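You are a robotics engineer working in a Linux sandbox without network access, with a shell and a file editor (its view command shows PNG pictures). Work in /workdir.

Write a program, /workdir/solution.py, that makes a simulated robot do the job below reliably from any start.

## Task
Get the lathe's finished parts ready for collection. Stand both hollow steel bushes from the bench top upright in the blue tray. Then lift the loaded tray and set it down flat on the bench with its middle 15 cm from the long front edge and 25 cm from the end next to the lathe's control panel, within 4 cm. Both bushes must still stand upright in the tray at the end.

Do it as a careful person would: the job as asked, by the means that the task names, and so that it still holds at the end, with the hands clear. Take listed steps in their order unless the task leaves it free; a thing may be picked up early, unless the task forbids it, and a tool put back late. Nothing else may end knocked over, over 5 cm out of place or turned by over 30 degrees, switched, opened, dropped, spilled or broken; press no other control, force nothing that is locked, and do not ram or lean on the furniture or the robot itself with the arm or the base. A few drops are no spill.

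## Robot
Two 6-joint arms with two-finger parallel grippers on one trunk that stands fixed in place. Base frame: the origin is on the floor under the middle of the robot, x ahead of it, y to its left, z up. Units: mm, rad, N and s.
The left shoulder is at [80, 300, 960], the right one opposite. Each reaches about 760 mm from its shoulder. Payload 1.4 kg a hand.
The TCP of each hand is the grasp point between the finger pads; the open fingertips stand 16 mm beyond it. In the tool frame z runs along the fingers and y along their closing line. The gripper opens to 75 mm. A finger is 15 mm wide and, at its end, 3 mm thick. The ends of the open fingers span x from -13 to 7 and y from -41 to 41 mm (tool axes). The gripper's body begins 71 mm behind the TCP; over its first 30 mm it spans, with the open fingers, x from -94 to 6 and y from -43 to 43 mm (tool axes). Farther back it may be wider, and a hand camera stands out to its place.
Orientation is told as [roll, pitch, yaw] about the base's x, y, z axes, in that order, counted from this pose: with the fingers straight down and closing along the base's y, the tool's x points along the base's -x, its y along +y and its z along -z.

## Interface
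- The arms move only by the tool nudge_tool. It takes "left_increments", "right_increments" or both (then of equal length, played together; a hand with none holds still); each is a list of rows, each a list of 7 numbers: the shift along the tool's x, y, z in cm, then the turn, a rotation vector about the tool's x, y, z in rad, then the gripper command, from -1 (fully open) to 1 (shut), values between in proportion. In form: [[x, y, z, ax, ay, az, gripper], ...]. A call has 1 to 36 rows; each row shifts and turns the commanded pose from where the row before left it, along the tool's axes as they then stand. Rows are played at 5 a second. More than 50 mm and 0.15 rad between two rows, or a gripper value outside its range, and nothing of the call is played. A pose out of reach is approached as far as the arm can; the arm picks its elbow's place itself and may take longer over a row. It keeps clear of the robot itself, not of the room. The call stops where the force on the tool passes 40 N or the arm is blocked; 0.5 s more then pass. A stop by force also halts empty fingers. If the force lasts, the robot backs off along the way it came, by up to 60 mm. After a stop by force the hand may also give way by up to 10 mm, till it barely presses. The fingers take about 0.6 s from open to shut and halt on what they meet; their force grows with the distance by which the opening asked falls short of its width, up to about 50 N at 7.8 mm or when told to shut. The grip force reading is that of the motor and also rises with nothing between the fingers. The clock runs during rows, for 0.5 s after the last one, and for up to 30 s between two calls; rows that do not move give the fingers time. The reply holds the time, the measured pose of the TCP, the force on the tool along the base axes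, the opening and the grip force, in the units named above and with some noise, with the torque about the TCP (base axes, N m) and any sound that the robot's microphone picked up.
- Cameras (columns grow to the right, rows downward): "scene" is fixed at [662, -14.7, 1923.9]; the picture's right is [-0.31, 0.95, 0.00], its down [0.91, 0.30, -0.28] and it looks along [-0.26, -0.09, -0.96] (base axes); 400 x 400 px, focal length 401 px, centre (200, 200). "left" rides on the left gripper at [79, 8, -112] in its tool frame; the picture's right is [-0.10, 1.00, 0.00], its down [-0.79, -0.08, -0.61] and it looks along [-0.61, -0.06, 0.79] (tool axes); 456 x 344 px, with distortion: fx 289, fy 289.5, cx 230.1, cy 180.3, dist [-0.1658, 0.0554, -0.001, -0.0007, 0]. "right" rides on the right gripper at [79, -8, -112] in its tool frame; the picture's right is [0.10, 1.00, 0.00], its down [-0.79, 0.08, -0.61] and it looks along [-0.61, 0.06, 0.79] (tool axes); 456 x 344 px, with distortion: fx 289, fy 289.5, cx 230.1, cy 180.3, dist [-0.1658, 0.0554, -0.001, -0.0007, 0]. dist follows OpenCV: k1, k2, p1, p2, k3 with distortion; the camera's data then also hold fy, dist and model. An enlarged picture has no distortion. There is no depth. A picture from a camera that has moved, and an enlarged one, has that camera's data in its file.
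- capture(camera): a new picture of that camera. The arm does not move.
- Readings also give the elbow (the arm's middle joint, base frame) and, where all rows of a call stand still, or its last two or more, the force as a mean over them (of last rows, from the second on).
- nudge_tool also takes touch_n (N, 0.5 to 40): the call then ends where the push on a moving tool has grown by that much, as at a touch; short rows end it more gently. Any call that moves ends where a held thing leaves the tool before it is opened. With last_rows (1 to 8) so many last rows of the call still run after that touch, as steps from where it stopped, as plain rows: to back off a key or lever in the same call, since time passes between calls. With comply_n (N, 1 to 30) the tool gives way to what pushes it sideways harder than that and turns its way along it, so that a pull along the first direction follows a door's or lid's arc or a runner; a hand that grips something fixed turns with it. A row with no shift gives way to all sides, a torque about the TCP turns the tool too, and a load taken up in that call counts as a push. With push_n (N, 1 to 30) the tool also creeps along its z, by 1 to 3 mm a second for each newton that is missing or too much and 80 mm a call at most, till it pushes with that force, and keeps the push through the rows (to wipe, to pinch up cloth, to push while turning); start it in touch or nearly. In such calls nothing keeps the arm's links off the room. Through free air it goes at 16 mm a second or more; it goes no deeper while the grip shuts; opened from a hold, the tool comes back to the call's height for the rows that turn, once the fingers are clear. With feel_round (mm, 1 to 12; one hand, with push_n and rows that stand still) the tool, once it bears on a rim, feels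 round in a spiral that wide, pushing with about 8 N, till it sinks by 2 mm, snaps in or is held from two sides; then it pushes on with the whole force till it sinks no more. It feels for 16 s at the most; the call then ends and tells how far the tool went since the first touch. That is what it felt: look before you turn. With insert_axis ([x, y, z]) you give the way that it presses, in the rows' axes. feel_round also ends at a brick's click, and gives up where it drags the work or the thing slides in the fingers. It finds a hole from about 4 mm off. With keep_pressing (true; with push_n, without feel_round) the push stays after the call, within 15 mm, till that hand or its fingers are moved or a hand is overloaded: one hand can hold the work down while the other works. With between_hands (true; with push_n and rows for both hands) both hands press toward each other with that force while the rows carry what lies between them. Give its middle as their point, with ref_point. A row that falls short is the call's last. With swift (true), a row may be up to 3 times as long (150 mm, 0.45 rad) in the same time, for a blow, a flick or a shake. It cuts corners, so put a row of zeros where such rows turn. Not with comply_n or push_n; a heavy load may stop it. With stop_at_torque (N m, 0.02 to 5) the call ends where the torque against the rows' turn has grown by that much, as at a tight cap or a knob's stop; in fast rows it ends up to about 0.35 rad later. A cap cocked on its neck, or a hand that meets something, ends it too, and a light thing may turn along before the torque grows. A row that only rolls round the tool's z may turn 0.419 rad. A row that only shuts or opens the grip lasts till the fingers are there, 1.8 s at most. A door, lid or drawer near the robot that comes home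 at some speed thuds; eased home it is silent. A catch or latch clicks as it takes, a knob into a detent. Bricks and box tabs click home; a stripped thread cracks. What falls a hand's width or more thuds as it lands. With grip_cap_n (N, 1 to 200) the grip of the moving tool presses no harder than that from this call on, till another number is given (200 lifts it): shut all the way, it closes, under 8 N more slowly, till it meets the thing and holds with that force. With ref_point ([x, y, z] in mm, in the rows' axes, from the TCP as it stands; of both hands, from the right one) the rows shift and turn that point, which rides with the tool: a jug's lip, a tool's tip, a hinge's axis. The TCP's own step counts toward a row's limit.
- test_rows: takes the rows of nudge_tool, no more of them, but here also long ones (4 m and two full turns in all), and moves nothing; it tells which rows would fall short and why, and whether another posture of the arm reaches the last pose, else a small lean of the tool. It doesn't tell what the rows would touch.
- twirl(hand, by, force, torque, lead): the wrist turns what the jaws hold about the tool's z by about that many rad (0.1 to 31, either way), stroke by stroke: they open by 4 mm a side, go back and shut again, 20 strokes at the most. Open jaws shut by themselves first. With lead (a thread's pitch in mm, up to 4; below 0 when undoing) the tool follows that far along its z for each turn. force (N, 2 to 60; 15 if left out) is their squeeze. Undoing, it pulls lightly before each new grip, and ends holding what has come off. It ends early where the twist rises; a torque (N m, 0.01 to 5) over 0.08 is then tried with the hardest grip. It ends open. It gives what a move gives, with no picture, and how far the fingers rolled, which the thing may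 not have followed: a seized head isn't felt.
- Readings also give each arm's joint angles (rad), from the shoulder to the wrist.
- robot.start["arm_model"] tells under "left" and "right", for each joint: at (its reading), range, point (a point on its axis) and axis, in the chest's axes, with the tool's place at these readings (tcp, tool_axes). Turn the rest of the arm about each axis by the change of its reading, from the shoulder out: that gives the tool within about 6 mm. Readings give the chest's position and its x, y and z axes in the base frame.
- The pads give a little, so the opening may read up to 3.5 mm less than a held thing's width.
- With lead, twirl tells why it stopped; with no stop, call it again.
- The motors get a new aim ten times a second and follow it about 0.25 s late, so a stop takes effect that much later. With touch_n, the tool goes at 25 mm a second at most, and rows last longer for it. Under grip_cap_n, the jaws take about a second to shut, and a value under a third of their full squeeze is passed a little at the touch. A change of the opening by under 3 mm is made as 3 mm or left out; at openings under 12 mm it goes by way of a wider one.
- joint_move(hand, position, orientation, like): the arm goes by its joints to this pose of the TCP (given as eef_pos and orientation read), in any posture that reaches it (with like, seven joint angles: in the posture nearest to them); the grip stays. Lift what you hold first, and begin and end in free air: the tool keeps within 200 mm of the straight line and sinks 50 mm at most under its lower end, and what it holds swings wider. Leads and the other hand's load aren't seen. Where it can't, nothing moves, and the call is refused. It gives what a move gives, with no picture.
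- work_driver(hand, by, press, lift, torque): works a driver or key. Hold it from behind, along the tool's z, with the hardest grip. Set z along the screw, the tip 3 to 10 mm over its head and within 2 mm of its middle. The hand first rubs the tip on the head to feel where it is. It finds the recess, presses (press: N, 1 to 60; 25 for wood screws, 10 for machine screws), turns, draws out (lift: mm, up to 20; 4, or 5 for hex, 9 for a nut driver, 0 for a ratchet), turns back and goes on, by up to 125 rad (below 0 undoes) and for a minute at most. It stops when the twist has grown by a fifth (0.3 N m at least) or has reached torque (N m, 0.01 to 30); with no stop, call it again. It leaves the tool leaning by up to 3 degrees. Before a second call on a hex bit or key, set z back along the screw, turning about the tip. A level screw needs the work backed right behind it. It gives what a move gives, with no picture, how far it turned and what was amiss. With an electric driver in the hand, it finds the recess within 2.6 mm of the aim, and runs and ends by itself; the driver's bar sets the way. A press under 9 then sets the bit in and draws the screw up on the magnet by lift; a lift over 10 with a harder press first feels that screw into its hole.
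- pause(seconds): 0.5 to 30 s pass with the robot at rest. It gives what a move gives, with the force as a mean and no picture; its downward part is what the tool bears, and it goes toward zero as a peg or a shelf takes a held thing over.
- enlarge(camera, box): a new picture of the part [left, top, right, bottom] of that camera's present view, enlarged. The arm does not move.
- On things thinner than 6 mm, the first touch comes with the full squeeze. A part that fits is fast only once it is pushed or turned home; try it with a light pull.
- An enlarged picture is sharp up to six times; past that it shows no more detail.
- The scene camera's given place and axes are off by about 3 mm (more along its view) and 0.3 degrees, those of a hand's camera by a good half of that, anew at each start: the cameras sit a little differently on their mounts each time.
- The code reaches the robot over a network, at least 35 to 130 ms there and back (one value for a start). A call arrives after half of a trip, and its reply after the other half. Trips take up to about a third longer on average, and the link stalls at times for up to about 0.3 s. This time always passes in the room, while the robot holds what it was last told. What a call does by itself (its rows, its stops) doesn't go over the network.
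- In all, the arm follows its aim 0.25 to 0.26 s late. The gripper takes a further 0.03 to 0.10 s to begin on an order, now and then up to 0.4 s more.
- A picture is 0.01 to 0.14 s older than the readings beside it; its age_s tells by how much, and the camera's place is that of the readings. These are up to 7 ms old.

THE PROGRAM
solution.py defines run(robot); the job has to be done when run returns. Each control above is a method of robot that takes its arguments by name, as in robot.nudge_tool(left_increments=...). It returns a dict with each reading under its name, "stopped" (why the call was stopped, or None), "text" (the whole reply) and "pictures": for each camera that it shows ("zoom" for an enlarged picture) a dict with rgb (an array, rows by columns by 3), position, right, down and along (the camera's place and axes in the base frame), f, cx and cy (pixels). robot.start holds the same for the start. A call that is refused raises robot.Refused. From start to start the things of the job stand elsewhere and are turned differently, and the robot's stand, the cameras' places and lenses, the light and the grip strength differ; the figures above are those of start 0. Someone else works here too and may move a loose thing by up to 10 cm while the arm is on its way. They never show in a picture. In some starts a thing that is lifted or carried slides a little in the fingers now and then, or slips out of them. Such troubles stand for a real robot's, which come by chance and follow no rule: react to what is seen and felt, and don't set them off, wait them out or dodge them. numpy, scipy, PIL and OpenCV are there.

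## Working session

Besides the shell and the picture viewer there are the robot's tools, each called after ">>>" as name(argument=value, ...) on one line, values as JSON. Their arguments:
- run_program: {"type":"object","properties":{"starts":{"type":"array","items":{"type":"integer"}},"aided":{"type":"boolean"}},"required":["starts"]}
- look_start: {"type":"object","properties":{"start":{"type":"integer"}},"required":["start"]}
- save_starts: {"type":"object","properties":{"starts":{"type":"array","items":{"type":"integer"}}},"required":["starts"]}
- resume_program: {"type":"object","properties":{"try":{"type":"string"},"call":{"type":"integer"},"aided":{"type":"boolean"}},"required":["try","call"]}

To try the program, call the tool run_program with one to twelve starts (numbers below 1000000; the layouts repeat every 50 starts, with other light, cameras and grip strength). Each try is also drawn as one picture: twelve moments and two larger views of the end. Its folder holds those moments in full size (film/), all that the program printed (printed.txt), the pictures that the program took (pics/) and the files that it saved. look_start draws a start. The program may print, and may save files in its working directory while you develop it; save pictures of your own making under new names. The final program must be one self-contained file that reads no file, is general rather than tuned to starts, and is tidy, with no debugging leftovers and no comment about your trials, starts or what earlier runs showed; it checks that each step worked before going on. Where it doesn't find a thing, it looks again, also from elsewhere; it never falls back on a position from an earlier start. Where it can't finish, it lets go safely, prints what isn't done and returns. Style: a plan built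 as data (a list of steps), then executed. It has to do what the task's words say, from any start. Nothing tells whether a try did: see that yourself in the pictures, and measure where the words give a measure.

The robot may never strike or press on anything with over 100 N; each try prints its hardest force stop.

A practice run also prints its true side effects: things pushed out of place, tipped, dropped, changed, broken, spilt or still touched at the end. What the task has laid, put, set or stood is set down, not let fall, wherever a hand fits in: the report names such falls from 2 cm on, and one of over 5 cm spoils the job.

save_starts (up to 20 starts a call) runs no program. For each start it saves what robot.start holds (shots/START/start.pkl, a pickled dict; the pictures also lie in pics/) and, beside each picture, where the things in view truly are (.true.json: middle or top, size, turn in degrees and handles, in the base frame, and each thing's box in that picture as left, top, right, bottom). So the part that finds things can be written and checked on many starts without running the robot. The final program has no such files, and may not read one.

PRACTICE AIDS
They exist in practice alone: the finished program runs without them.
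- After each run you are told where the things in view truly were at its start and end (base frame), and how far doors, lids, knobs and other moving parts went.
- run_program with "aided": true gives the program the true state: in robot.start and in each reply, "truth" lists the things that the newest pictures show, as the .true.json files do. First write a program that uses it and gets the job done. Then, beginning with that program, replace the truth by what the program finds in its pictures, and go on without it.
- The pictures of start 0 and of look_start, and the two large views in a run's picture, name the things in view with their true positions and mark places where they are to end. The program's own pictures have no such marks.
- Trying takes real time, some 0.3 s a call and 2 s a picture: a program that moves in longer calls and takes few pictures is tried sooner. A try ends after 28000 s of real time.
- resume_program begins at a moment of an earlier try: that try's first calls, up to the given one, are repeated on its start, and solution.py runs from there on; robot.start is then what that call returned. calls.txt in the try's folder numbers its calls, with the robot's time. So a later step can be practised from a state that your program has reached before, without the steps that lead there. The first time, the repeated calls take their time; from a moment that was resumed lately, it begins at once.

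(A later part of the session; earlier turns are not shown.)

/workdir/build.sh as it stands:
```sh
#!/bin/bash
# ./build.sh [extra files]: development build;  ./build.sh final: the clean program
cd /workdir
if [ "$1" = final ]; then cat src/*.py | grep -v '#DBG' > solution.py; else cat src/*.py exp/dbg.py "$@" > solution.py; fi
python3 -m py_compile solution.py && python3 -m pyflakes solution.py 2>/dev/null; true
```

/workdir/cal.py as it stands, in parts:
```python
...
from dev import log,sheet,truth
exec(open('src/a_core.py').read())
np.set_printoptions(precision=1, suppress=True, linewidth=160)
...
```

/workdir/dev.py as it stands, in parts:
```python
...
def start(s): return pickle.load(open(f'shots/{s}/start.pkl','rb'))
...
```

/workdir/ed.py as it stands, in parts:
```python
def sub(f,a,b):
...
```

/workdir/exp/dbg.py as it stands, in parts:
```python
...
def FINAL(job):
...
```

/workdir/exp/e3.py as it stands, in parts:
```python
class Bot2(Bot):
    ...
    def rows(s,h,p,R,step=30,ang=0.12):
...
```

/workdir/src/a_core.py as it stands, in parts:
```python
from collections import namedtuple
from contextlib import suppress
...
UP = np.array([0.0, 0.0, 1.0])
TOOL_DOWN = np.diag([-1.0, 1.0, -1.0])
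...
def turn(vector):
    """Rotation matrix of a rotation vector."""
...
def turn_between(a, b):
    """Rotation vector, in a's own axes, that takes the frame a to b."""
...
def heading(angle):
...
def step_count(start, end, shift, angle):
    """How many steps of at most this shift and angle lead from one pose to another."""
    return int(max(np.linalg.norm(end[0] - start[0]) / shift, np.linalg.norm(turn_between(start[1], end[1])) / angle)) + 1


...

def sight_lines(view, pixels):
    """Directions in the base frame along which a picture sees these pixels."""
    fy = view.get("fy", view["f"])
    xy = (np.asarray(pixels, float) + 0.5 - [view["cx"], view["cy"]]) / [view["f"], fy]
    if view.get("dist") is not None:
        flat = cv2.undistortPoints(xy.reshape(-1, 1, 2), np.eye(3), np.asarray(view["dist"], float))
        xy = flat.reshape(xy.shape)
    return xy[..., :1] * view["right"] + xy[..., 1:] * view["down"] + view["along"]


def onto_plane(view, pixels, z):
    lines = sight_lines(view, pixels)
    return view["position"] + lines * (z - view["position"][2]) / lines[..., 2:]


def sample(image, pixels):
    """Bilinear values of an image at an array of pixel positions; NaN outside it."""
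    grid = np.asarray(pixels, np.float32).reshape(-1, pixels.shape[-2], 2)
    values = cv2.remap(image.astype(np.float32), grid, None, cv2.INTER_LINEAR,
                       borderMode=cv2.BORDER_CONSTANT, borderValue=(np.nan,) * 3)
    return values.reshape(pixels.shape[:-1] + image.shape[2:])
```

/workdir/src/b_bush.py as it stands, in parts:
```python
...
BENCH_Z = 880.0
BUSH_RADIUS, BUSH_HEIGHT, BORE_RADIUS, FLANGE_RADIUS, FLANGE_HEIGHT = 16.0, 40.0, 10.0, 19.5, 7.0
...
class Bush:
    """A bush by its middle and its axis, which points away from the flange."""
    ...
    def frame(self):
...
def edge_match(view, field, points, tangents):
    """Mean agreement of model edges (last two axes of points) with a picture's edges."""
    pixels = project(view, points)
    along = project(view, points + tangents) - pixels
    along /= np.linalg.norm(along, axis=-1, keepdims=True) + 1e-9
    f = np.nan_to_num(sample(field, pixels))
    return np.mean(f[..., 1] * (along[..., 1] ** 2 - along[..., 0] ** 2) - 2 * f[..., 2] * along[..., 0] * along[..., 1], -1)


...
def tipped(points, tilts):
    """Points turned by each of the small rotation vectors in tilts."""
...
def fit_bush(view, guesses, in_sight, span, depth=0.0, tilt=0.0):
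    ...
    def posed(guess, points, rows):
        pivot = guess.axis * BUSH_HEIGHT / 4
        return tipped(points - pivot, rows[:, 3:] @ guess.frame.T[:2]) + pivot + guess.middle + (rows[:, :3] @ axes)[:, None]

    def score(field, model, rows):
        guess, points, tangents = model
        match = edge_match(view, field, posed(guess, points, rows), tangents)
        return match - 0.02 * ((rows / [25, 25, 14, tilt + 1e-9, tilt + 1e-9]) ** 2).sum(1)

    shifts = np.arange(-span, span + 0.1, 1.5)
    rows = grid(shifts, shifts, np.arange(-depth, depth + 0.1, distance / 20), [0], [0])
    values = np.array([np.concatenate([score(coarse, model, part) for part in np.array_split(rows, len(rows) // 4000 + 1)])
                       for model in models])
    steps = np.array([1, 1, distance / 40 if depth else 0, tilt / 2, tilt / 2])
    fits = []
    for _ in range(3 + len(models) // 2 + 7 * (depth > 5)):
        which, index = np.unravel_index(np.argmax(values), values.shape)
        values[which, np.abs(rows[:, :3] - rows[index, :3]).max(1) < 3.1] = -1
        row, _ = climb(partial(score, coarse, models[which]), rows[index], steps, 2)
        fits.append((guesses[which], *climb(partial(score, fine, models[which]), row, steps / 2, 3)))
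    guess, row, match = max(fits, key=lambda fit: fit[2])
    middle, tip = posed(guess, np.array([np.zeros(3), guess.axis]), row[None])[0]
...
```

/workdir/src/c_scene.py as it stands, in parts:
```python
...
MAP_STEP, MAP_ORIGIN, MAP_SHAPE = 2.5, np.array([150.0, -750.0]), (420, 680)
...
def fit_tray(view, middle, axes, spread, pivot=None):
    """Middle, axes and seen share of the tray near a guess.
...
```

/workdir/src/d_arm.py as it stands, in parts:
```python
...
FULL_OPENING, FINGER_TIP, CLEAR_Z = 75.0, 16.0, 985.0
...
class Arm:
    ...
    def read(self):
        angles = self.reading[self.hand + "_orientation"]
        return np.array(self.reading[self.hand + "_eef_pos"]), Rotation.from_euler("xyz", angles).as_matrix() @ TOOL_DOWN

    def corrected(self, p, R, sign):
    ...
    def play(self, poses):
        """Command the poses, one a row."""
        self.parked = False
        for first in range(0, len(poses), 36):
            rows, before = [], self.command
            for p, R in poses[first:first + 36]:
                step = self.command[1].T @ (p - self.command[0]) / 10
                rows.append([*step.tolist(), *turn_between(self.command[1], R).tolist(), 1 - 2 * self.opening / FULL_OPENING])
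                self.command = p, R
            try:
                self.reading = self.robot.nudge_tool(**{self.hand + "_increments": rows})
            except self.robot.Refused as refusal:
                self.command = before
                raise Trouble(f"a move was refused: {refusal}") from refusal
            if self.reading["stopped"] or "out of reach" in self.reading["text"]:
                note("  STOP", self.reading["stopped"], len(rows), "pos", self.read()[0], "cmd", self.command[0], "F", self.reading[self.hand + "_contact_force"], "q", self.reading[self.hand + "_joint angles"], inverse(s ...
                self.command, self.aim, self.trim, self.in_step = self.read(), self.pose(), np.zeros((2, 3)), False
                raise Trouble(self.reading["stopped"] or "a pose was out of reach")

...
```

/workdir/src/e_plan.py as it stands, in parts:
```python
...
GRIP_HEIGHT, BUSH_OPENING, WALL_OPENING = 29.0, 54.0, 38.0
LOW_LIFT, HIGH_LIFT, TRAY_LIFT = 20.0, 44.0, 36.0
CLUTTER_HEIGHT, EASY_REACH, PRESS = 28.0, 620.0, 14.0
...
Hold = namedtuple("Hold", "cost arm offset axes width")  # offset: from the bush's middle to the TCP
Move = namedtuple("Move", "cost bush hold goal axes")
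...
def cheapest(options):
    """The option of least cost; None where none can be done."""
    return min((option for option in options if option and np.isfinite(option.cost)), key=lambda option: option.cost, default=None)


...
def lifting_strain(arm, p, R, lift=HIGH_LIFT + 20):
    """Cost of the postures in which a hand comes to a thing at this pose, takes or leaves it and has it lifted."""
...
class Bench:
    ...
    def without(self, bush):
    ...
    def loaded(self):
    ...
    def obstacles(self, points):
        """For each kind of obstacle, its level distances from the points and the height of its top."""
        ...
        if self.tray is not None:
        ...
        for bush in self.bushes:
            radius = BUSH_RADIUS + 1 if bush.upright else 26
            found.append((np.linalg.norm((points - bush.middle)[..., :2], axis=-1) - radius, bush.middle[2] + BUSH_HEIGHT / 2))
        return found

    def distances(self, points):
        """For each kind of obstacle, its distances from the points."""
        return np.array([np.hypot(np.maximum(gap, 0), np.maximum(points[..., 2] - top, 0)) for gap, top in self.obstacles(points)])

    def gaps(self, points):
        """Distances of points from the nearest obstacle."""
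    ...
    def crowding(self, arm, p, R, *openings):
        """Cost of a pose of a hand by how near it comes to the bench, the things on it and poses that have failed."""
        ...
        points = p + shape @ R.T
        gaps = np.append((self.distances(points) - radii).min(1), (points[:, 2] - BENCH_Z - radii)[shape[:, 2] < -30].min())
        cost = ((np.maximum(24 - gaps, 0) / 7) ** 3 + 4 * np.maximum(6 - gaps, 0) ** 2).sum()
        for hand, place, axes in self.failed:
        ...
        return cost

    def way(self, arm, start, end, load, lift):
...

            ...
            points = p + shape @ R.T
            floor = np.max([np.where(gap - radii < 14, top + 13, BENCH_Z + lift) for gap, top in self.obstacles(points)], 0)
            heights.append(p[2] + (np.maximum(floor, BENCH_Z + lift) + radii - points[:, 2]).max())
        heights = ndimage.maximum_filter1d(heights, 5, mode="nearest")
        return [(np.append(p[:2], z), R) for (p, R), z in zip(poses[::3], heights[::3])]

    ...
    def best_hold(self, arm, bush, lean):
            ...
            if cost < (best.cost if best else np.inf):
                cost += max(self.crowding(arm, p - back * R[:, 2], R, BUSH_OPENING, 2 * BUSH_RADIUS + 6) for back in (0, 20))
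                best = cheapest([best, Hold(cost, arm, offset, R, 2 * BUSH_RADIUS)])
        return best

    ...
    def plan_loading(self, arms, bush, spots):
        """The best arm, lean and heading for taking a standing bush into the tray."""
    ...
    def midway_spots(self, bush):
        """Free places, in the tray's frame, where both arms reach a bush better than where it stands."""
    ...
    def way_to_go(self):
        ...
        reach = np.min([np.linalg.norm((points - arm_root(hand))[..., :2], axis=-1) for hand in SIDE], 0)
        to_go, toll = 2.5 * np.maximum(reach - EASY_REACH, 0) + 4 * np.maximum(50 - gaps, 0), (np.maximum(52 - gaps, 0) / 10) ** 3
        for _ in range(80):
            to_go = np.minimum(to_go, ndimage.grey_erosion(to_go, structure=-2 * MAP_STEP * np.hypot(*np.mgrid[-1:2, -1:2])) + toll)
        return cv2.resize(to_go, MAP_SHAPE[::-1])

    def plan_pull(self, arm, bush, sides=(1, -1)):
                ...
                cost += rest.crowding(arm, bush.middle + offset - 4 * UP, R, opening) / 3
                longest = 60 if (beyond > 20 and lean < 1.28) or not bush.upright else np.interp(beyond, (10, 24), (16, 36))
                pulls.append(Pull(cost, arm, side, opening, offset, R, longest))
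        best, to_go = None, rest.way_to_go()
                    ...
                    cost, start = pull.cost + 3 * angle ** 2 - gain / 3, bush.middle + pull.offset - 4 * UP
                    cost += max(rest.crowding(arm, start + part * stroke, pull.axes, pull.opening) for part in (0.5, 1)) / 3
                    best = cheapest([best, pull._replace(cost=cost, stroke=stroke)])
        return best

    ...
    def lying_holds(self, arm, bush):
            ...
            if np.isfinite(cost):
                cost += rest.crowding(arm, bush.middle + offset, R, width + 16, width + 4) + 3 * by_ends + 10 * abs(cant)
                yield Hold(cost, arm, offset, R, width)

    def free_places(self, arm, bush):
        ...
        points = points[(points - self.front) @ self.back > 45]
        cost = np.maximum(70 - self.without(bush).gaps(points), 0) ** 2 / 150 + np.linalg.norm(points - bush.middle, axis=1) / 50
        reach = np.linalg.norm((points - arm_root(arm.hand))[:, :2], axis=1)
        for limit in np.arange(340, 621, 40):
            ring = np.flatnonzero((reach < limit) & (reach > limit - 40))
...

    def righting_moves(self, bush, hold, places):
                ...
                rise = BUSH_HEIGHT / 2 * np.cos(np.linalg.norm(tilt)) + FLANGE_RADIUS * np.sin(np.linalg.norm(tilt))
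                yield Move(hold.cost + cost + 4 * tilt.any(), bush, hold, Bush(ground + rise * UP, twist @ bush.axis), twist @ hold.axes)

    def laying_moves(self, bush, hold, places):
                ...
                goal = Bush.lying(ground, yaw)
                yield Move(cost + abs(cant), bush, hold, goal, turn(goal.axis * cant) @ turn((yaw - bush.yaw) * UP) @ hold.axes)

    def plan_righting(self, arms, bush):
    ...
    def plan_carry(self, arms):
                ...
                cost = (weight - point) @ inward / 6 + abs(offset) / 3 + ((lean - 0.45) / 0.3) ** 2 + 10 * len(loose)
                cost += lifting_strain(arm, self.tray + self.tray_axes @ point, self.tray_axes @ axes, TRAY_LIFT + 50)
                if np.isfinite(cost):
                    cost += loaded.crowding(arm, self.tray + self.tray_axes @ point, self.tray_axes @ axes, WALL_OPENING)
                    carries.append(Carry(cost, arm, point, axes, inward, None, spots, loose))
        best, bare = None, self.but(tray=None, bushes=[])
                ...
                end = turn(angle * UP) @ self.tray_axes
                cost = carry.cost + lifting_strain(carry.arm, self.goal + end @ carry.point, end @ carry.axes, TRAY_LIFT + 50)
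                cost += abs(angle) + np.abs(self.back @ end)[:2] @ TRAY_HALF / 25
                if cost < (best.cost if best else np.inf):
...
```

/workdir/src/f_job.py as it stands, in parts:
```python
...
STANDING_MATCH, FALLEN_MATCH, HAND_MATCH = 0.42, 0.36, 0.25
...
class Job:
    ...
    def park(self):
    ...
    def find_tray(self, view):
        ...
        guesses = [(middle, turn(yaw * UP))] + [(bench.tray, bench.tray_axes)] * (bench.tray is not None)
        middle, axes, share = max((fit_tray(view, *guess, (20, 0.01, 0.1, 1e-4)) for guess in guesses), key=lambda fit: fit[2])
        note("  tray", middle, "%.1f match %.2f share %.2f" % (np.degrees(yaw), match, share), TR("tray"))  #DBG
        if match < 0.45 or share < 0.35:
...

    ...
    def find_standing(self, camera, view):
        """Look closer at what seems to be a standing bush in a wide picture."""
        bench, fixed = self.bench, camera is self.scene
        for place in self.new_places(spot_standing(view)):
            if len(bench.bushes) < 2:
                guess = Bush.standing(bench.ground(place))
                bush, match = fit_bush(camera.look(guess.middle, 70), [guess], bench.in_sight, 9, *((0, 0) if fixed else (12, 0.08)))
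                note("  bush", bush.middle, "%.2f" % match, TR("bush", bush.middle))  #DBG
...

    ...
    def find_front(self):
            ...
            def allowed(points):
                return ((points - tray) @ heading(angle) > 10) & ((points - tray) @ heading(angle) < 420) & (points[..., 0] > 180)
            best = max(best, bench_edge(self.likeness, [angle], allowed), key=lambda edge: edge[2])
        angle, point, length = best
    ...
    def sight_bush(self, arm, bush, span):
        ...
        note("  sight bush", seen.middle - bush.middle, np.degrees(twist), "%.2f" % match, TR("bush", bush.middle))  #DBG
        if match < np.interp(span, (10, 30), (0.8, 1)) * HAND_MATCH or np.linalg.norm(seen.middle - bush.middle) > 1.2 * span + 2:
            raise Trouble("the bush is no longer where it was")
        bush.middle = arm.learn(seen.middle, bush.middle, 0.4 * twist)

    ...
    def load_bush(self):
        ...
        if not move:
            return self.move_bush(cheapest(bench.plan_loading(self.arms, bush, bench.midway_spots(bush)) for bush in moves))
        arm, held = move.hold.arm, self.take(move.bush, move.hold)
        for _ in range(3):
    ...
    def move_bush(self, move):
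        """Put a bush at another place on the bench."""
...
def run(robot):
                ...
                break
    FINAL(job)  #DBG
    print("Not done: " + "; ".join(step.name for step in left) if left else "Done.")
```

```bash
cd /workdir && grep -n onto_plane exp/dbg.py; cat > tidy.py <<'E'
from ed import sub
A,B,C,D,P,J=['src/'+n for n in('a_core.py','b_bush.py','c_scene.py','d_arm.py','e_plan.py','f_job.py')]
sub(A,'from collections import namedtuple','''"""Stand two steel bushes in the blue tray, then carry the tray to its place on the bench.

The job is a list of steps (see run). Before each move the bench is surveyed anew, and the first step
that the survey shows not to be done is carried out; so a slip or a moved thing is simply dealt with next.
The fixed camera tells where things are, and each hand's camera corrects that hand as it closes in.
Lengths are in mm and angles in rad, in the base frame.
"""

from collections import namedtuple''')
sub(A,'''    return int(max(np.linalg.norm(end[0] - start[0]) / shift, np.linalg.norm(turn_between(start[1], end[1])) / angle)) + 1
''','''    distance, rotation = np.linalg.norm(end[0] - start[0]), np.linalg.norm(turn_between(start[1], end[1]))
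    return int(max(distance / shift, rotation / angle)) + 1
''')
sub(A,'''def onto_plane(view, pixels, z):
    lines = sight_lines(view, pixels)
    return view["position"] + lines * (z - view["position"][2]) / lines[..., 2:]


''','')
sub(B,'''    f = np.nan_to_num(sample(field, pixels))
    return np.mean(f[..., 1] * (along[..., 1] ** 2 - along[..., 0] ** 2) - 2 * f[..., 2] * along[..., 0] * along[..., 1], -1)
''','''    f, u, v = np.nan_to_num(sample(field, pixels)), along[..., 0], along[..., 1]
    return np.mean(f[..., 1] * (v ** 2 - u ** 2) - 2 * f[..., 2] * u * v, -1)
''')
sub(B,'''        return tipped(points - pivot, rows[:, 3:] @ guess.frame.T[:2]) + pivot + guess.middle + (rows[:, :3] @ axes)[:, None]
''','''        turned = tipped(points - pivot, rows[:, 3:] @ guess.frame.T[:2]) + pivot
        return turned + guess.middle + (rows[:, :3] @ axes)[:, None]
''')
sub(B,'''    values = np.array([np.concatenate([score(coarse, model, part) for part in np.array_split(rows, len(rows) // 4000 + 1)])
                       for model in models])
''','''    parts = np.array_split(rows, len(rows) // 4000 + 1)
    values = np.array([np.concatenate([score(coarse, model, part) for part in parts]) for model in models])
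''')
sub(D,'''        angles = self.reading[self.hand + "_orientation"]
        return np.array(self.reading[self.hand + "_eef_pos"]), Rotation.from_euler("xyz", angles).as_matrix() @ TOOL_DOWN
''','''        position, angles = self.reading[self.hand + "_eef_pos"], self.reading[self.hand + "_orientation"]
        return np.array(position), Rotation.from_euler("xyz", angles).as_matrix() @ TOOL_DOWN
''')
sub(D,'''                step = self.command[1].T @ (p - self.command[0]) / 10
                rows.append([*step.tolist(), *turn_between(self.command[1], R).tolist(), 1 - 2 * self.opening / FULL_OPENING])
''','''                step, twist = self.command[1].T @ (p - self.command[0]) / 10, turn_between(self.command[1], R)
                rows.append([*step.tolist(), *twist.tolist(), 1 - 2 * self.opening / FULL_OPENING])
''')
sub(P,'''    return min((option for option in options if option and np.isfinite(option.cost)), key=lambda option: option.cost, default=None)
''','''    possible = (option for option in options if option and np.isfinite(option.cost))
    return min(possible, key=lambda option: option.cost, default=None)
''')
sub(P,'''            radius = BUSH_RADIUS + 1 if bush.upright else 26
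            found.append((np.linalg.norm((points - bush.middle)[..., :2], axis=-1) - radius, bush.middle[2] + BUSH_HEIGHT / 2))
''','''            radius, top = BUSH_RADIUS + 1 if bush.upright else 26, bush.middle[2] + BUSH_HEIGHT / 2
            found.append((np.linalg.norm((points - bush.middle)[..., :2], axis=-1) - radius, top))
''')
sub(P,'''        return np.array([np.hypot(np.maximum(gap, 0), np.maximum(points[..., 2] - top, 0)) for gap, top in self.obstacles(points)])
''','''        return np.array([np.hypot(np.maximum(gap, 0), np.maximum(points[..., 2] - top, 0))
                         for gap, top in self.obstacles(points)])
''')
sub(P,'''        gaps = np.append((self.distances(points) - radii).min(1), (points[:, 2] - BENCH_Z - radii)[shape[:, 2] < -30].min())
''','''        over_bench = (points[:, 2] - BENCH_Z - radii)[shape[:, 2] < -30].min()
        gaps = np.append((self.distances(points) - radii).min(1), over_bench)
''')
sub(P,'''            floor = np.max([np.where(gap - radii < 14, top + 13, BENCH_Z + lift) for gap, top in self.obstacles(points)], 0)
''','''            floor = np.max([np.where(gap - radii < 14, top + 13, BENCH_Z + lift)
                            for gap, top in self.obstacles(points)], 0)
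''')
sub(P,'''                cost += max(self.crowding(arm, p - back * R[:, 2], R, BUSH_OPENING, 2 * BUSH_RADIUS + 6) for back in (0, 20))
''','''                cost += max(self.crowding(arm, p - back * R[:, 2], R, BUSH_OPENING, 2 * BUSH_RADIUS + 6)
                            for back in (0, 20))
''')
sub(P,'''        to_go, toll = 2.5 * np.maximum(reach - EASY_REACH, 0) + 4 * np.maximum(50 - gaps, 0), (np.maximum(52 - gaps, 0) / 10) ** 3
        for _ in range(80):
            to_go = np.minimum(to_go, ndimage.grey_erosion(to_go, structure=-2 * MAP_STEP * np.hypot(*np.mgrid[-1:2, -1:2])) + toll)
''','''        to_go = 2.5 * np.maximum(reach - EASY_REACH, 0) + 4 * np.maximum(50 - gaps, 0)
        toll, strides = (np.maximum(52 - gaps, 0) / 10) ** 3, 2 * MAP_STEP * np.hypot(*np.mgrid[-1:2, -1:2])
        for _ in range(80):
            to_go = np.minimum(to_go, ndimage.grey_erosion(to_go, structure=-strides) + toll)
''')
sub(P,'''                longest = 60 if (beyond > 20 and lean < 1.28) or not bush.upright else np.interp(beyond, (10, 24), (16, 36))
''','''                secure = (beyond > 20 and lean < 1.28) or not bush.upright
                longest = 60 if secure else np.interp(beyond, (10, 24), (16, 36))
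''')
sub(P,'''                    cost += max(rest.crowding(arm, start + part * stroke, pull.axes, pull.opening) for part in (0.5, 1)) / 3
''','''                    cost += max(rest.crowding(arm, start + part * stroke, pull.axes, pull.opening)
                                for part in (0.5, 1)) / 3
''')
sub(P,'''                cost += rest.crowding(arm, bush.middle + offset, R, width + 16, width + 4) + 3 * by_ends + 10 * abs(cant)
                yield Hold(cost, arm, offset, R, width)
''','''                cost += rest.crowding(arm, bush.middle + offset, R, width + 16, width + 4)
                yield Hold(cost + 3 * by_ends + 10 * abs(cant), arm, offset, R, width)
''')
sub(P,'''        cost = np.maximum(70 - self.without(bush).gaps(points), 0) ** 2 / 150 + np.linalg.norm(points - bush.middle, axis=1) / 50
''','''        cost = np.maximum(70 - self.without(bush).gaps(points), 0) ** 2 / 150
        cost = cost + np.linalg.norm(points - bush.middle, axis=1) / 50
''')
sub(P,'''                yield Move(hold.cost + cost + 4 * tilt.any(), bush, hold, Bush(ground + rise * UP, twist @ bush.axis), twist @ hold.axes)
''','''                goal = Bush(ground + rise * UP, twist @ bush.axis)
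                yield Move(hold.cost + cost + 4 * tilt.any(), bush, hold, goal, twist @ hold.axes)
''')
sub(P,'''                yield Move(cost + abs(cant), bush, hold, goal, turn(goal.axis * cant) @ turn((yaw - bush.yaw) * UP) @ hold.axes)
''','''                twist = turn(goal.axis * cant) @ turn((yaw - bush.yaw) * UP)
                yield Move(cost + abs(cant), bush, hold, goal, twist @ hold.axes)
''')
sub(P,'''                cost += lifting_strain(arm, self.tray + self.tray_axes @ point, self.tray_axes @ axes, TRAY_LIFT + 50)
                if np.isfinite(cost):
                    cost += loaded.crowding(arm, self.tray + self.tray_axes @ point, self.tray_axes @ axes, WALL_OPENING)
''','''                pose = self.tray + self.tray_axes @ point, self.tray_axes @ axes
                cost += lifting_strain(arm, *pose, TRAY_LIFT + 50)
                if np.isfinite(cost):
                    cost += loaded.crowding(arm, *pose, WALL_OPENING)
''')
sub(P,'''                cost = carry.cost + lifting_strain(carry.arm, self.goal + end @ carry.point, end @ carry.axes, TRAY_LIFT + 50)
''','''                pose = self.goal + end @ carry.point, end @ carry.axes
                cost = carry.cost + lifting_strain(carry.arm, *pose, TRAY_LIFT + 50)
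''')
sub(J,'''        middle, axes, share = max((fit_tray(view, *guess, (20, 0.01, 0.1, 1e-4)) for guess in guesses), key=lambda fit: fit[2])
''','''        fits = [fit_tray(view, *guess, (20, 0.01, 0.1, 1e-4)) for guess in guesses]
        middle, axes, share = max(fits, key=lambda fit: fit[2])
''')
sub(J,'''        bench, fixed = self.bench, camera is self.scene
''','''        bench, (depth, tilt) = self.bench, (0, 0) if camera is self.scene else (12, 0.08)
''')
sub(J,'''bench.in_sight, 9, *((0, 0) if fixed else (12, 0.08)))''','''bench.in_sight, 9, depth, tilt)''')
sub(J,'''                return ((points - tray) @ heading(angle) > 10) & ((points - tray) @ heading(angle) < 420) & (points[..., 0] > 180)
''','''                from_tray = (points - tray) @ heading(angle)
                return (from_tray > 10) & (from_tray < 420) & (points[..., 0] > 180)
''')
sub(J,'''        if match < np.interp(span, (10, 30), (0.8, 1)) * HAND_MATCH or np.linalg.norm(seen.middle - bush.middle) > 1.2 * span + 2:
''','''        least_match = np.interp(span, (10, 30), (0.8, 1)) * HAND_MATCH
        if match < least_match or np.linalg.norm(seen.middle - bush.middle) > 1.2 * span + 2:
''')
sub(J,'''            return self.move_bush(cheapest(bench.plan_loading(self.arms, bush, bench.midway_spots(bush)) for bush in moves))
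''','''            relays = [bench.plan_loading(self.arms, bush, bench.midway_spots(bush)) for bush in moves]
            return self.move_bush(cheapest(relays))
''')
sub(J,'''    FINAL(job)  #DBG
''','''    with suppress(Trouble, robot.Refused):
        job.park()
    FINAL(job)  #DBG
''')
E
PYTHONPATH=. python3 tidy.py && ./build.sh final; awk 'length>120 {print FNR": "length": "$0}' solution.py
cat > lint.py <<'E'
import ast,re,collections,builtins,symtable
s=open('/workdir/solution.py').read()
t=ast.parse(s)
names=set()
for n in ast.walk(t):
    if isinstance(n,(ast.FunctionDef,ast.ClassDef)): names.add(n.name)
    if isinstance(n,(ast.Import,ast.ImportFrom)):
        for a in n.names: names.add(a.asname or a.name)
for n in t.body:
    if isinstance(n,ast.Assign):
        for x in ast.walk(n.targets[0]):
            if isinstance(x,ast.Name): names.add(x.id)
print('unused',[n for n in names if len(re.findall(r'\b'+n+r'\b',s))<2])
for f in ast.walk(t):
    if isinstance(f,ast.FunctionDef):
        st=collections.Counter();ld=collections.Counter()
        for x in ast.walk(f):
            if isinstance(x,ast.Name):
                (st if isinstance(x.ctx,ast.Store) else ld)[x.id]+=1
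        un=[k for k in st if not ld[k] and k!='_']+[a.arg for a in f.args.args if not ld[a.arg] and a.arg not in('self','cls')]
        if un: print(f.name,un)
top=symtable.symtable(s,'s','exec'); G={x.get_name() for x in top.get_symbols() if x.is_assigned() or x.is_imported() or x.is_namespace()}
def walk(tb):
    for x in tb.get_symbols():
        if x.is_global() and x.is_referenced() and x.get_name() not in G and not hasattr(builtins,x.get_name()): print('undefined',tb.get_name(),x.get_name())
    for c in tb.get_children(): walk(c)
walk(top)
attrs=collections.Counter(re.findall(r'\.([a-z_]+)\b',s))
for n in ast.walk(t):
    if isinstance(n,ast.Attribute) and isinstance(n.ctx,ast.Store) and attrs[n.attr]<2: print('attr',n.attr)
E
python3 lint.py
```

```text
unused ['sight_lines']
```

```bash
cd /workdir && grep -n "sight_lines" exp/dbg.py; python3 - <<'E'
import re
f='/workdir/src/a_core.py'
s=open(f).read()
i=s.index('def sight_lines'); j=s.index('def sample(')
open(f,'w').write(s[:i]+s[j:])
E
./build.sh final; python3 lint.py; wc solution.py; head -22 solution.py; tail -34 solution.py; python3 -c "import solution"
```

```text
unused []
 1436  9057 71759 solution.py
"""Stand two steel bushes in the blue tray, then carry the tray to its place on the bench.

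The job is a list of steps (see run). Before each move the bench is surveyed anew, and the first step
that the survey shows not to be done is carried out; so a slip or a moved thing is simply dealt with next.
The fixed camera tells where things are, and each hand's camera corrects that hand as it closes in.
Lengths are in mm and angles in rad, in the base frame.
"""

from collections import namedtuple
from contextlib import suppress
from copy import copy
from functools import lru_cache, partial
from itertools import product

import cv2
import numpy as np
from scipy import ndimage
from scipy.optimize import least_squares
from scipy.spatial.transform import Rotation

UP = np.array([0.0, 0.0, 1.0])
TOOL_DOWN = np.diag([-1.0, 1.0, -1.0])
                arm.taken_at = None
                with suppress(Trouble):
                    arm.grip(max(arm.opening, arm.width + 20, WALL_OPENING))


Step = namedtuple("Step", "name act done")


def run(robot):
    job = Job(robot)
    bench = job.bench
    plan = [
        Step("find the tray's place on the bench", job.find_goal, lambda: bench.goal is not None),
        Step("stand the first bush in the tray", job.load_bush, lambda: len(bench.loaded()) >= 1),
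        Step("stand the second bush in the tray", job.load_bush, lambda: len(bench.loaded()) == 2),
        Step("lift the loaded tray to its place", job.carry_tray, job.delivered),
    ]
    left, troubles = plan, 0
    for rounds_left in range(ROUNDS, -1, -1):
        try:
            job.survey()
            left = [step for step in plan if not step.done()]
            if not left or not rounds_left:
                break
            left[0].act()
        except (Trouble, robot.Refused) as trouble:
            print("Trouble:", trouble)
            job.let_go()
            troubles += 1
            if troubles > TROUBLES:
                break
    with suppress(Trouble, robot.Refused):
        job.park()
    print("Not done: " + "; ".join(step.name for step in left) if left else "Done.")
```

>>> run_program(starts=[800,801,802,803,804,805,806,807,808,809,810,811])

```text
start 800: the program ran to its end; ended at 171 s after 155 calls; force stops 0; side effects: none; picture: runs/051_start800/film.png
truly, at the start (base frame, mm): turned bush middle [530.0, -372.0, 900.0], turned -49.0 degrees; finished parts tray top [404.0, -123.0, 882.0], turned -98.0 degrees; coolant-wet bush middle [621.0, 84.0, 900.0], turned 34.0 degrees; finished parts tray middle [404.0, -123.0, 894.0], turned -98.0 degrees; inspection bench top [690.0, -410.0, 880.0], turned -90.0 degrees; parts scale tare button middle [644.0, -545.0, 899.0], slid to -0.0 (shut 0.0, open 2.0); batch card middle [650.0, -670.0, 881.0], turned -86.0 degrees; hex key set middle [601.0, -260.0, 894.0], turned -75.0 degrees; parts scale middle [730.0, -490.0, 889.0], turned -90.0 degrees
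truly, at the end (base frame, mm): turned bush middle [448.0, 90.0, 904.0], turned -48.0 degrees; finished parts tray top [473.0, 157.0, 882.0], turned -88.0 degrees; coolant-wet bush middle [441.0, 223.0, 904.0], turned 61.0 degrees; finished parts tray middle [473.0, 157.0, 894.0], turned -88.0 degrees; inspection bench top [690.0, -410.0, 880.0], turned -90.0 degrees
truly, parts that move: parts scale tare button slides from 0 (shut) to 2 (open) mm: -0 at the start, -0 to -0 on the way, -0 at the end; comparator plunger slides from 0 (shut) to 7 (open) mm: -0 at the start, -0 to -0 on the way, -0 at the end
Trouble: stopped in row 1 (left hand): the held thing left the tool; the commanded pose is now the measured one
Done.

start 801: the program ran to its end; ended at 136 s after 127 calls; force stops 0; side effects: none; picture: runs/051_start801/film.png
truly, at the start (base frame, mm): turned bush middle [467.0, -342.0, 900.0], turned -106.0 degrees; finished parts tray top [404.0, -60.0, 882.0], turned -90.0 degrees; coolant-wet bush middle [567.0, 83.0, 900.0], turned 58.0 degrees; finished parts tray middle [404.0, -60.0, 894.0], turned -90.0 degrees; inspection bench top [690.0, -360.0, 880.0], turned -90.0 degrees; hex key set middle [574.0, -210.0, 894.0], turned -75.0 degrees; marker pen middle [574.0, -80.0, 889.0], turned -20.0 degrees; parts scale middle [730.0, -440.0, 889.0], turned -90.0 degrees
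truly, at the end (base frame, mm): turned bush middle [460.0, 128.0, 904.0], turned -112.0 degrees; finished parts tray top [485.0, 198.0, 882.0], turned -90.0 degrees; coolant-wet bush middle [449.0, 266.0, 904.0], turned 87.0 degrees; finished parts tray middle [485.0, 198.0, 894.0], turned -90.0 degrees; inspection bench top [690.0, -360.0, 880.0], turned -90.0 degrees; steel blank middle [432.0, -880.0, 914.0], turned -90.0 degrees
truly, parts that move: parts scale tare button slides from 0 (shut) to 2 (open) mm: -0 at the start, -0 to -0 on the way, -0 at the end; comparator plunger slides from 0 (shut) to 7 (open) mm: -0 at the start, -0 to -0 on the way, -0 at the end
Done.

start 802: the program ran to its end; ended at 144 s after 133 calls; force stops 0; side effects: none; picture: runs/051_start802/film.png
truly, at the start (base frame, mm): turned bush middle [492.0, -312.0, 900.0], turned -7.0 degrees; finished parts tray top [421.0, -26.0, 882.0], turned -91.0 degrees; coolant-wet bush middle [608.0, 119.0, 900.0], turned -121.0 degrees; finished parts tray middle [421.0, -26.0, 894.0], turned -91.0 degrees; inspection bench top [690.0, -360.0, 880.0], turned -90.0 degrees; hex key set middle [660.0, -150.0, 894.0], turned -75.0 degrees; parts scale middle [730.0, -440.0, 889.0], turned -90.0 degrees
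truly, at the end (base frame, mm): turned bush middle [446.0, 137.0, 904.0], turned 6.0 degrees; finished parts tray top [479.0, 200.0, 882.0], turned -90.0 degrees; coolant-wet bush middle [446.0, 265.0, 904.0], turned -89.0 degrees; finished parts tray middle [479.0, 200.0, 894.0], turned -90.0 degrees; inspection bench top [690.0, -360.0, 880.0], turned -90.0 degrees; steel blank middle [432.0, -880.0, 914.0], turned -90.0 degrees
truly, parts that move: comparator plunger slides from 0 (shut) to 7 (open) mm: -0 at the start, -0 to -0 on the way, -0 at the end
Trouble: the bush is no longer where it was
Done.

start 803: the program ran to its end; ended at 156 s after 134 calls; force stops 0; side effects: none; picture: runs/051_start803/film.png
truly, at the start (base frame, mm): turned bush middle [469.0, -129.0, 900.0], turned 158.0 degrees; finished parts tray top [443.0, 40.0, 882.0], turned -90.0 degrees; coolant-wet bush middle [687.0, 159.0, 900.0], turned -81.0 degrees; finished parts tray middle [443.0, 40.0, 894.0], turned -90.0 degrees; hex key set middle [613.0, -110.0, 894.0], turned -75.0 degrees; marker pen middle [613.0, 20.0, 889.0], turned -20.0 degrees; parts scale middle [730.0, -340.0, 889.0], turned -90.0 degrees
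truly, at the end (base frame, mm): turned bush middle [465.0, 219.0, 904.0], turned -161.0 degrees; finished parts tray top [482.0, 296.0, 882.0], turned -80.0 degrees; coolant-wet bush middle [440.0, 352.0, 904.0], turned -44.0 degrees; finished parts tray middle [482.0, 296.0, 894.0], turned -80.0 degrees; steel blank middle [432.0, -780.0, 914.0], turned -90.0 degrees; steel blank middle [432.0, -860.0, 914.0], turned -90.0 degrees
truly, parts that move: parts scale tare button slides from 0 (shut) to 2 (open) mm: -0 at the start, -0 to -0 on the way, -0 at the end; comparator plunger slides from 0 (shut) to 7 (open) mm: -0 at the start, -0 to -0 on the way, -0 at the end; calliper sliding jaw slides from 0 (shut) to 150 (open) mm: -0 at the start, -0 to -0 on the way, -0 at the end
Trouble: the bush is no longer where it was
Done.

start 804: the program ran to its end; ended at 162 s after 137 calls; force stops 0; side effects: none; picture: runs/051_start804/film.png
truly, at the start (base frame, mm): turned bush middle [499.0, -232.0, 900.0], turned 156.0 degrees; finished parts tray top [416.0, -66.0, 882.0], turned -88.0 degrees; coolant-wet bush middle [738.0, 62.0, 900.0], turned -165.0 degrees; finished parts tray middle [416.0, -66.0, 894.0], turned -88.0 degrees; inspection bench top [690.0, -360.0, 880.0], turned -90.0 degrees; hex key set middle [613.0, -210.0, 894.0], turned -75.0 degrees; marker pen middle [613.0, -80.0, 889.0], turned -20.0 degrees; parts scale middle [730.0, -440.0, 889.0], turned -90.0 degrees
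truly, at the end (base frame, mm): turned bush middle [451.0, 117.0, 904.0], turned -117.0 degrees; finished parts tray top [482.0, 186.0, 882.0], turned -88.0 degrees; coolant-wet bush middle [452.0, 255.0, 904.0], turned -132.0 degrees; finished parts tray middle [482.0, 186.0, 894.0], turned -88.0 degrees; inspection bench top [690.0, -360.0, 880.0], turned -90.0 degrees; steel blank middle [432.0, -880.0, 914.0], turned -90.0 degrees
truly, parts that move: comparator plunger slides from 0 (shut) to 7 (open) mm: -0 at the start, -0 to -0 on the way, -0 at the end; calliper sliding jaw slides from 0 (shut) to 150 (open) mm: -0 at the start, -0 to -0 on the way, -0 at the end
Trouble: the bush is no longer where it was
Done.

start 805: the program ran to its end; ended at 170 s after 151 calls; force stops 0; side effects: none; picture: runs/051_start805/film.png
truly, at the start (base frame, mm): turned bush middle [567.0, -219.0, 900.0], turned -144.0 degrees; finished parts tray top [418.0, -85.0, 882.0], turned 79.0 degrees; coolant-wet bush middle [659.0, 90.0, 900.0], turned 139.0 degrees; finished parts tray middle [418.0, -85.0, 894.0], turned 79.0 degrees; inspection bench top [640.0, -360.0, 880.0], turned -90.0 degrees; batch card middle [600.0, -620.0, 881.0], turned -86.0 degrees
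truly, at the end (base frame, mm): turned bush middle [405.0, 123.0, 904.0], turned -164.0 degrees; finished parts tray top [432.0, 193.0, 882.0], turned 90.0 degrees; coolant-wet bush middle [397.0, 260.0, 904.0], turned 169.0 degrees; finished parts tray middle [432.0, 193.0, 894.0], turned 90.0 degrees; inspection bench top [640.0, -360.0, 880.0], turned -90.0 degrees; steel blank middle [382.0, -880.0, 914.0], turned -90.0 degrees
truly, parts that move: calliper sliding jaw slides from 0 (shut) to 150 (open) mm: -0 at the start, -0 to -0 on the way, -0 at the end; comparator plunger slides from 0 (shut) to 7 (open) mm: -0 at the start, -0 to -0 on the way, -0 at the end; parts scale tare button slides from 0 (shut) to 2 (open) mm: -0 at the start, -0 to -0 on the way, -0 at the end
Trouble: a pose was out of reach
Done.

start 806: the program ran to its end; ended at 134 s after 127 calls; force stops 0; side effects: none; picture: runs/051_start806/film.png
truly, at the start (base frame, mm): turned bush middle [589.0, -259.0, 900.0], turned 106.0 degrees; finished parts tray top [436.0, -49.0, 882.0], turned -9.0 degrees; coolant-wet bush middle [616.0, 58.0, 900.0], turned 97.0 degrees; finished parts tray middle [436.0, -49.0, 894.0], turned -9.0 degrees; inspection bench top [690.0, -360.0, 880.0], turned -90.0 degrees; hex key set middle [660.0, -178.0, 894.0], turned -75.0 degrees; marker pen middle [660.0, -48.0, 889.0], turned -20.0 degrees; parts scale middle [730.0, -440.0, 889.0], turned -90.0 degrees
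truly, at the end (base frame, mm): turned bush middle [543.0, 240.0, 904.0], turned -178.0 degrees; finished parts tray top [473.0, 197.0, 882.0], turned 1.0 degrees; coolant-wet bush middle [404.0, 230.0, 904.0], turned 36.0 degrees; finished parts tray middle [473.0, 197.0, 894.0], turned 1.0 degrees; inspection bench top [690.0, -360.0, 880.0], turned -90.0 degrees; steel blank middle [432.0, -880.0, 914.0], turned -90.0 degrees
truly, parts that move: comparator plunger slides from 0 (shut) to 7 (open) mm: -0 at the start, -0 to -0 on the way, -0 at the end
Done.

start 807: the program ran to its end; ended at 161 s after 145 calls; force stops 0; side effects: none; picture: runs/051_start807/film.png
truly, at the start (base frame, mm): turned bush middle [500.0, -298.0, 900.0], turned 59.0 degrees; finished parts tray top [475.0, -60.0, 882.0], turned -90.0 degrees; coolant-wet bush middle [655.0, 206.0, 900.0], turned -60.0 degrees; finished parts tray middle [475.0, -60.0, 894.0], turned -90.0 degrees; inspection bench top [740.0, -360.0, 880.0], turned -90.0 degrees; hex key set middle [645.0, -210.0, 894.0], turned -75.0 degrees; marker pen middle [645.0, -80.0, 889.0], turned -20.0 degrees; parts scale tare button middle [694.0, -495.0, 899.0], slid to -0.0 (shut 0.0, open 2.0)
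truly, at the end (base frame, mm): turned bush middle [511.0, 126.0, 904.0], turned 53.0 degrees; finished parts tray top [529.0, 193.0, 882.0], turned -89.0 degrees; coolant-wet bush middle [487.0, 255.0, 904.0], turned -43.0 degrees; finished parts tray middle [529.0, 193.0, 894.0], turned -89.0 degrees; inspection bench top [740.0, -360.0, 880.0], turned -90.0 degrees
truly, parts that move: parts scale tare button slides from 0 (shut) to 2 (open) mm: -0 at the start, -0 to -0 on the way, -0 at the end; comparator plunger slides from 0 (shut) to 7 (open) mm: -0 at the start, -0 to -0 on the way, -0 at the end
Trouble: stopped in row 4 (left hand): the held thing left the tool; the commanded pose is now the measured one
Done.

start 808: the program ran to its end; ended at 302 s after 209 calls; force stops 0; side effects: none; picture: runs/051_start808/film.png
truly, at the start (base frame, mm): turned bush middle [646.0, -167.0, 900.0], turned -21.0 degrees; finished parts tray top [554.0, 49.0, 882.0], turned -160.0 degrees; coolant-wet bush middle [823.0, 207.0, 900.0], turned -38.0 degrees; finished parts tray middle [554.0, 49.0, 894.0], turned -160.0 degrees; inspection bench top [740.0, -210.0, 880.0], turned -90.0 degrees; parts scale tare button middle [694.0, -345.0, 899.0], slid to -0.0 (shut 0.0, open 2.0)
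truly, at the end (base frame, mm): turned bush middle [461.0, 378.0, 904.0], turned 28.0 degrees; finished parts tray top [528.0, 344.0, 882.0], turned -177.0 degrees; coolant-wet bush middle [606.0, 382.0, 904.0], turned -116.0 degrees; finished parts tray middle [528.0, 344.0, 894.0], turned -177.0 degrees; inspection bench top [740.0, -210.0, 880.0], turned -90.0 degrees
truly, parts that move: parts scale tare button slides from 0 (shut) to 2 (open) mm: -0 at the start, -0 to -0 on the way, -0 at the end; comparator plunger slides from 0 (shut) to 7 (open) mm: -0 at the start, -0 to -0 on the way, -0 at the end; calliper sliding jaw slides from 0 (shut) to 150 (open) mm: -0 at the start, -0 to -0 on the way, -0 at the end
Trouble: a pose was out of reach
Done.

start 809: the program ran to its end; ended at 159 s after 141 calls; force stops 0; side effects: none; picture: runs/051_start809/film.png
truly, at the start (base frame, mm): turned bush middle [506.0, -187.0, 900.0], turned 34.0 degrees; finished parts tray top [432.0, 6.0, 882.0], turned -90.0 degrees; coolant-wet bush middle [629.0, 198.0, 900.0], turned -22.0 degrees; finished parts tray middle [432.0, 6.0, 894.0], turned -90.0 degrees; inspection bench top [690.0, -310.0, 880.0], turned -90.0 degrees; hex key set middle [660.0, -109.0, 894.0], turned -75.0 degrees; parts scale middle [730.0, -390.0, 889.0], turned -90.0 degrees
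truly, at the end (base frame, mm): turned bush middle [452.0, 181.0, 904.0], turned 25.0 degrees; finished parts tray top [476.0, 248.0, 882.0], turned -85.0 degrees; coolant-wet bush middle [443.0, 315.0, 904.0], turned 41.0 degrees; finished parts tray middle [476.0, 248.0, 894.0], turned -85.0 degrees; inspection bench top [690.0, -310.0, 880.0], turned -90.0 degrees
truly, parts that move: comparator plunger slides from 0 (shut) to 7 (open) mm: -0 at the start, -0 to -0 on the way, -0 at the end
Trouble: the fingers do not hold the bush, or not that alone
Done.

start 810: the program ran to its end; ended at 129 s after 120 calls; force stops 0; side effects: none; picture: runs/051_start810/film.png
truly, at the start (base frame, mm): turned bush middle [463.0, -253.0, 900.0], turned 135.0 degrees; finished parts tray top [536.0, -52.0, 882.0], turned 92.0 degrees; coolant-wet bush middle [708.0, 207.0, 900.0], turned -22.0 degrees; finished parts tray middle [536.0, -52.0, 894.0], turned 92.0 degrees; inspection bench top [690.0, -360.0, 880.0], turned -90.0 degrees; hex key set middle [731.0, -210.0, 894.0], turned -75.0 degrees; parts scale middle [730.0, -440.0, 889.0], turned -90.0 degrees
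truly, at the end (base frame, mm): turned bush middle [450.0, 122.0, 904.0], turned 118.0 degrees; finished parts tray top [479.0, 191.0, 882.0], turned 91.0 degrees; coolant-wet bush middle [448.0, 258.0, 904.0], turned -8.0 degrees; finished parts tray middle [479.0, 191.0, 894.0], turned 91.0 degrees; inspection bench top [690.0, -360.0, 880.0], turned -90.0 degrees; steel blank middle [432.0, -880.0, 914.0], turned -90.0 degrees
truly, parts that move: comparator plunger slides from 0 (shut) to 7 (open) mm: -0 at the start, -0 to -0 on the way, -0 at the end
Done.

start 811: the program ran to its end; ended at 170 s after 143 calls; force stops 0; side effects: none; picture: runs/051_start811/film.png
truly, at the start (base frame, mm): turned bush middle [446.0, -363.0, 900.0], turned -30.0 degrees; finished parts tray top [370.0, -74.0, 882.0], turned 100.0 degrees; coolant-wet bush middle [535.0, 127.0, 900.0], turned -142.0 degrees; finished parts tray middle [370.0, -74.0, 894.0], turned 100.0 degrees; inspection bench top [640.0, -360.0, 880.0], turned -90.0 degrees; parts scale tare button middle [594.0, -495.0, 899.0], slid to -0.0 (shut 0.0, open 2.0); batch card middle [600.0, -620.0, 881.0], turned -86.0 degrees; hex key set middle [559.0, -210.0, 894.0], turned -75.0 degrees
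truly, at the end (base frame, mm): turned bush middle [395.0, 130.0, 904.0], turned -34.0 degrees; finished parts tray top [430.0, 194.0, 882.0], turned 89.0 degrees; coolant-wet bush middle [394.0, 265.0, 904.0], turned -153.0 degrees; finished parts tray middle [430.0, 194.0, 894.0], turned 89.0 degrees; inspection bench top [640.0, -360.0, 880.0], turned -90.0 degrees; steel blank middle [382.0, -880.0, 914.0], turned -90.0 degrees
truly, parts that move: parts scale tare button slides from 0 (shut) to 2 (open) mm: -0 at the start, -0 to -0 on the way, -0 at the end; comparator plunger slides from 0 (shut) to 7 (open) mm: -0 at the start, -0 to -0 on the way, -0 at the end
Done.
```

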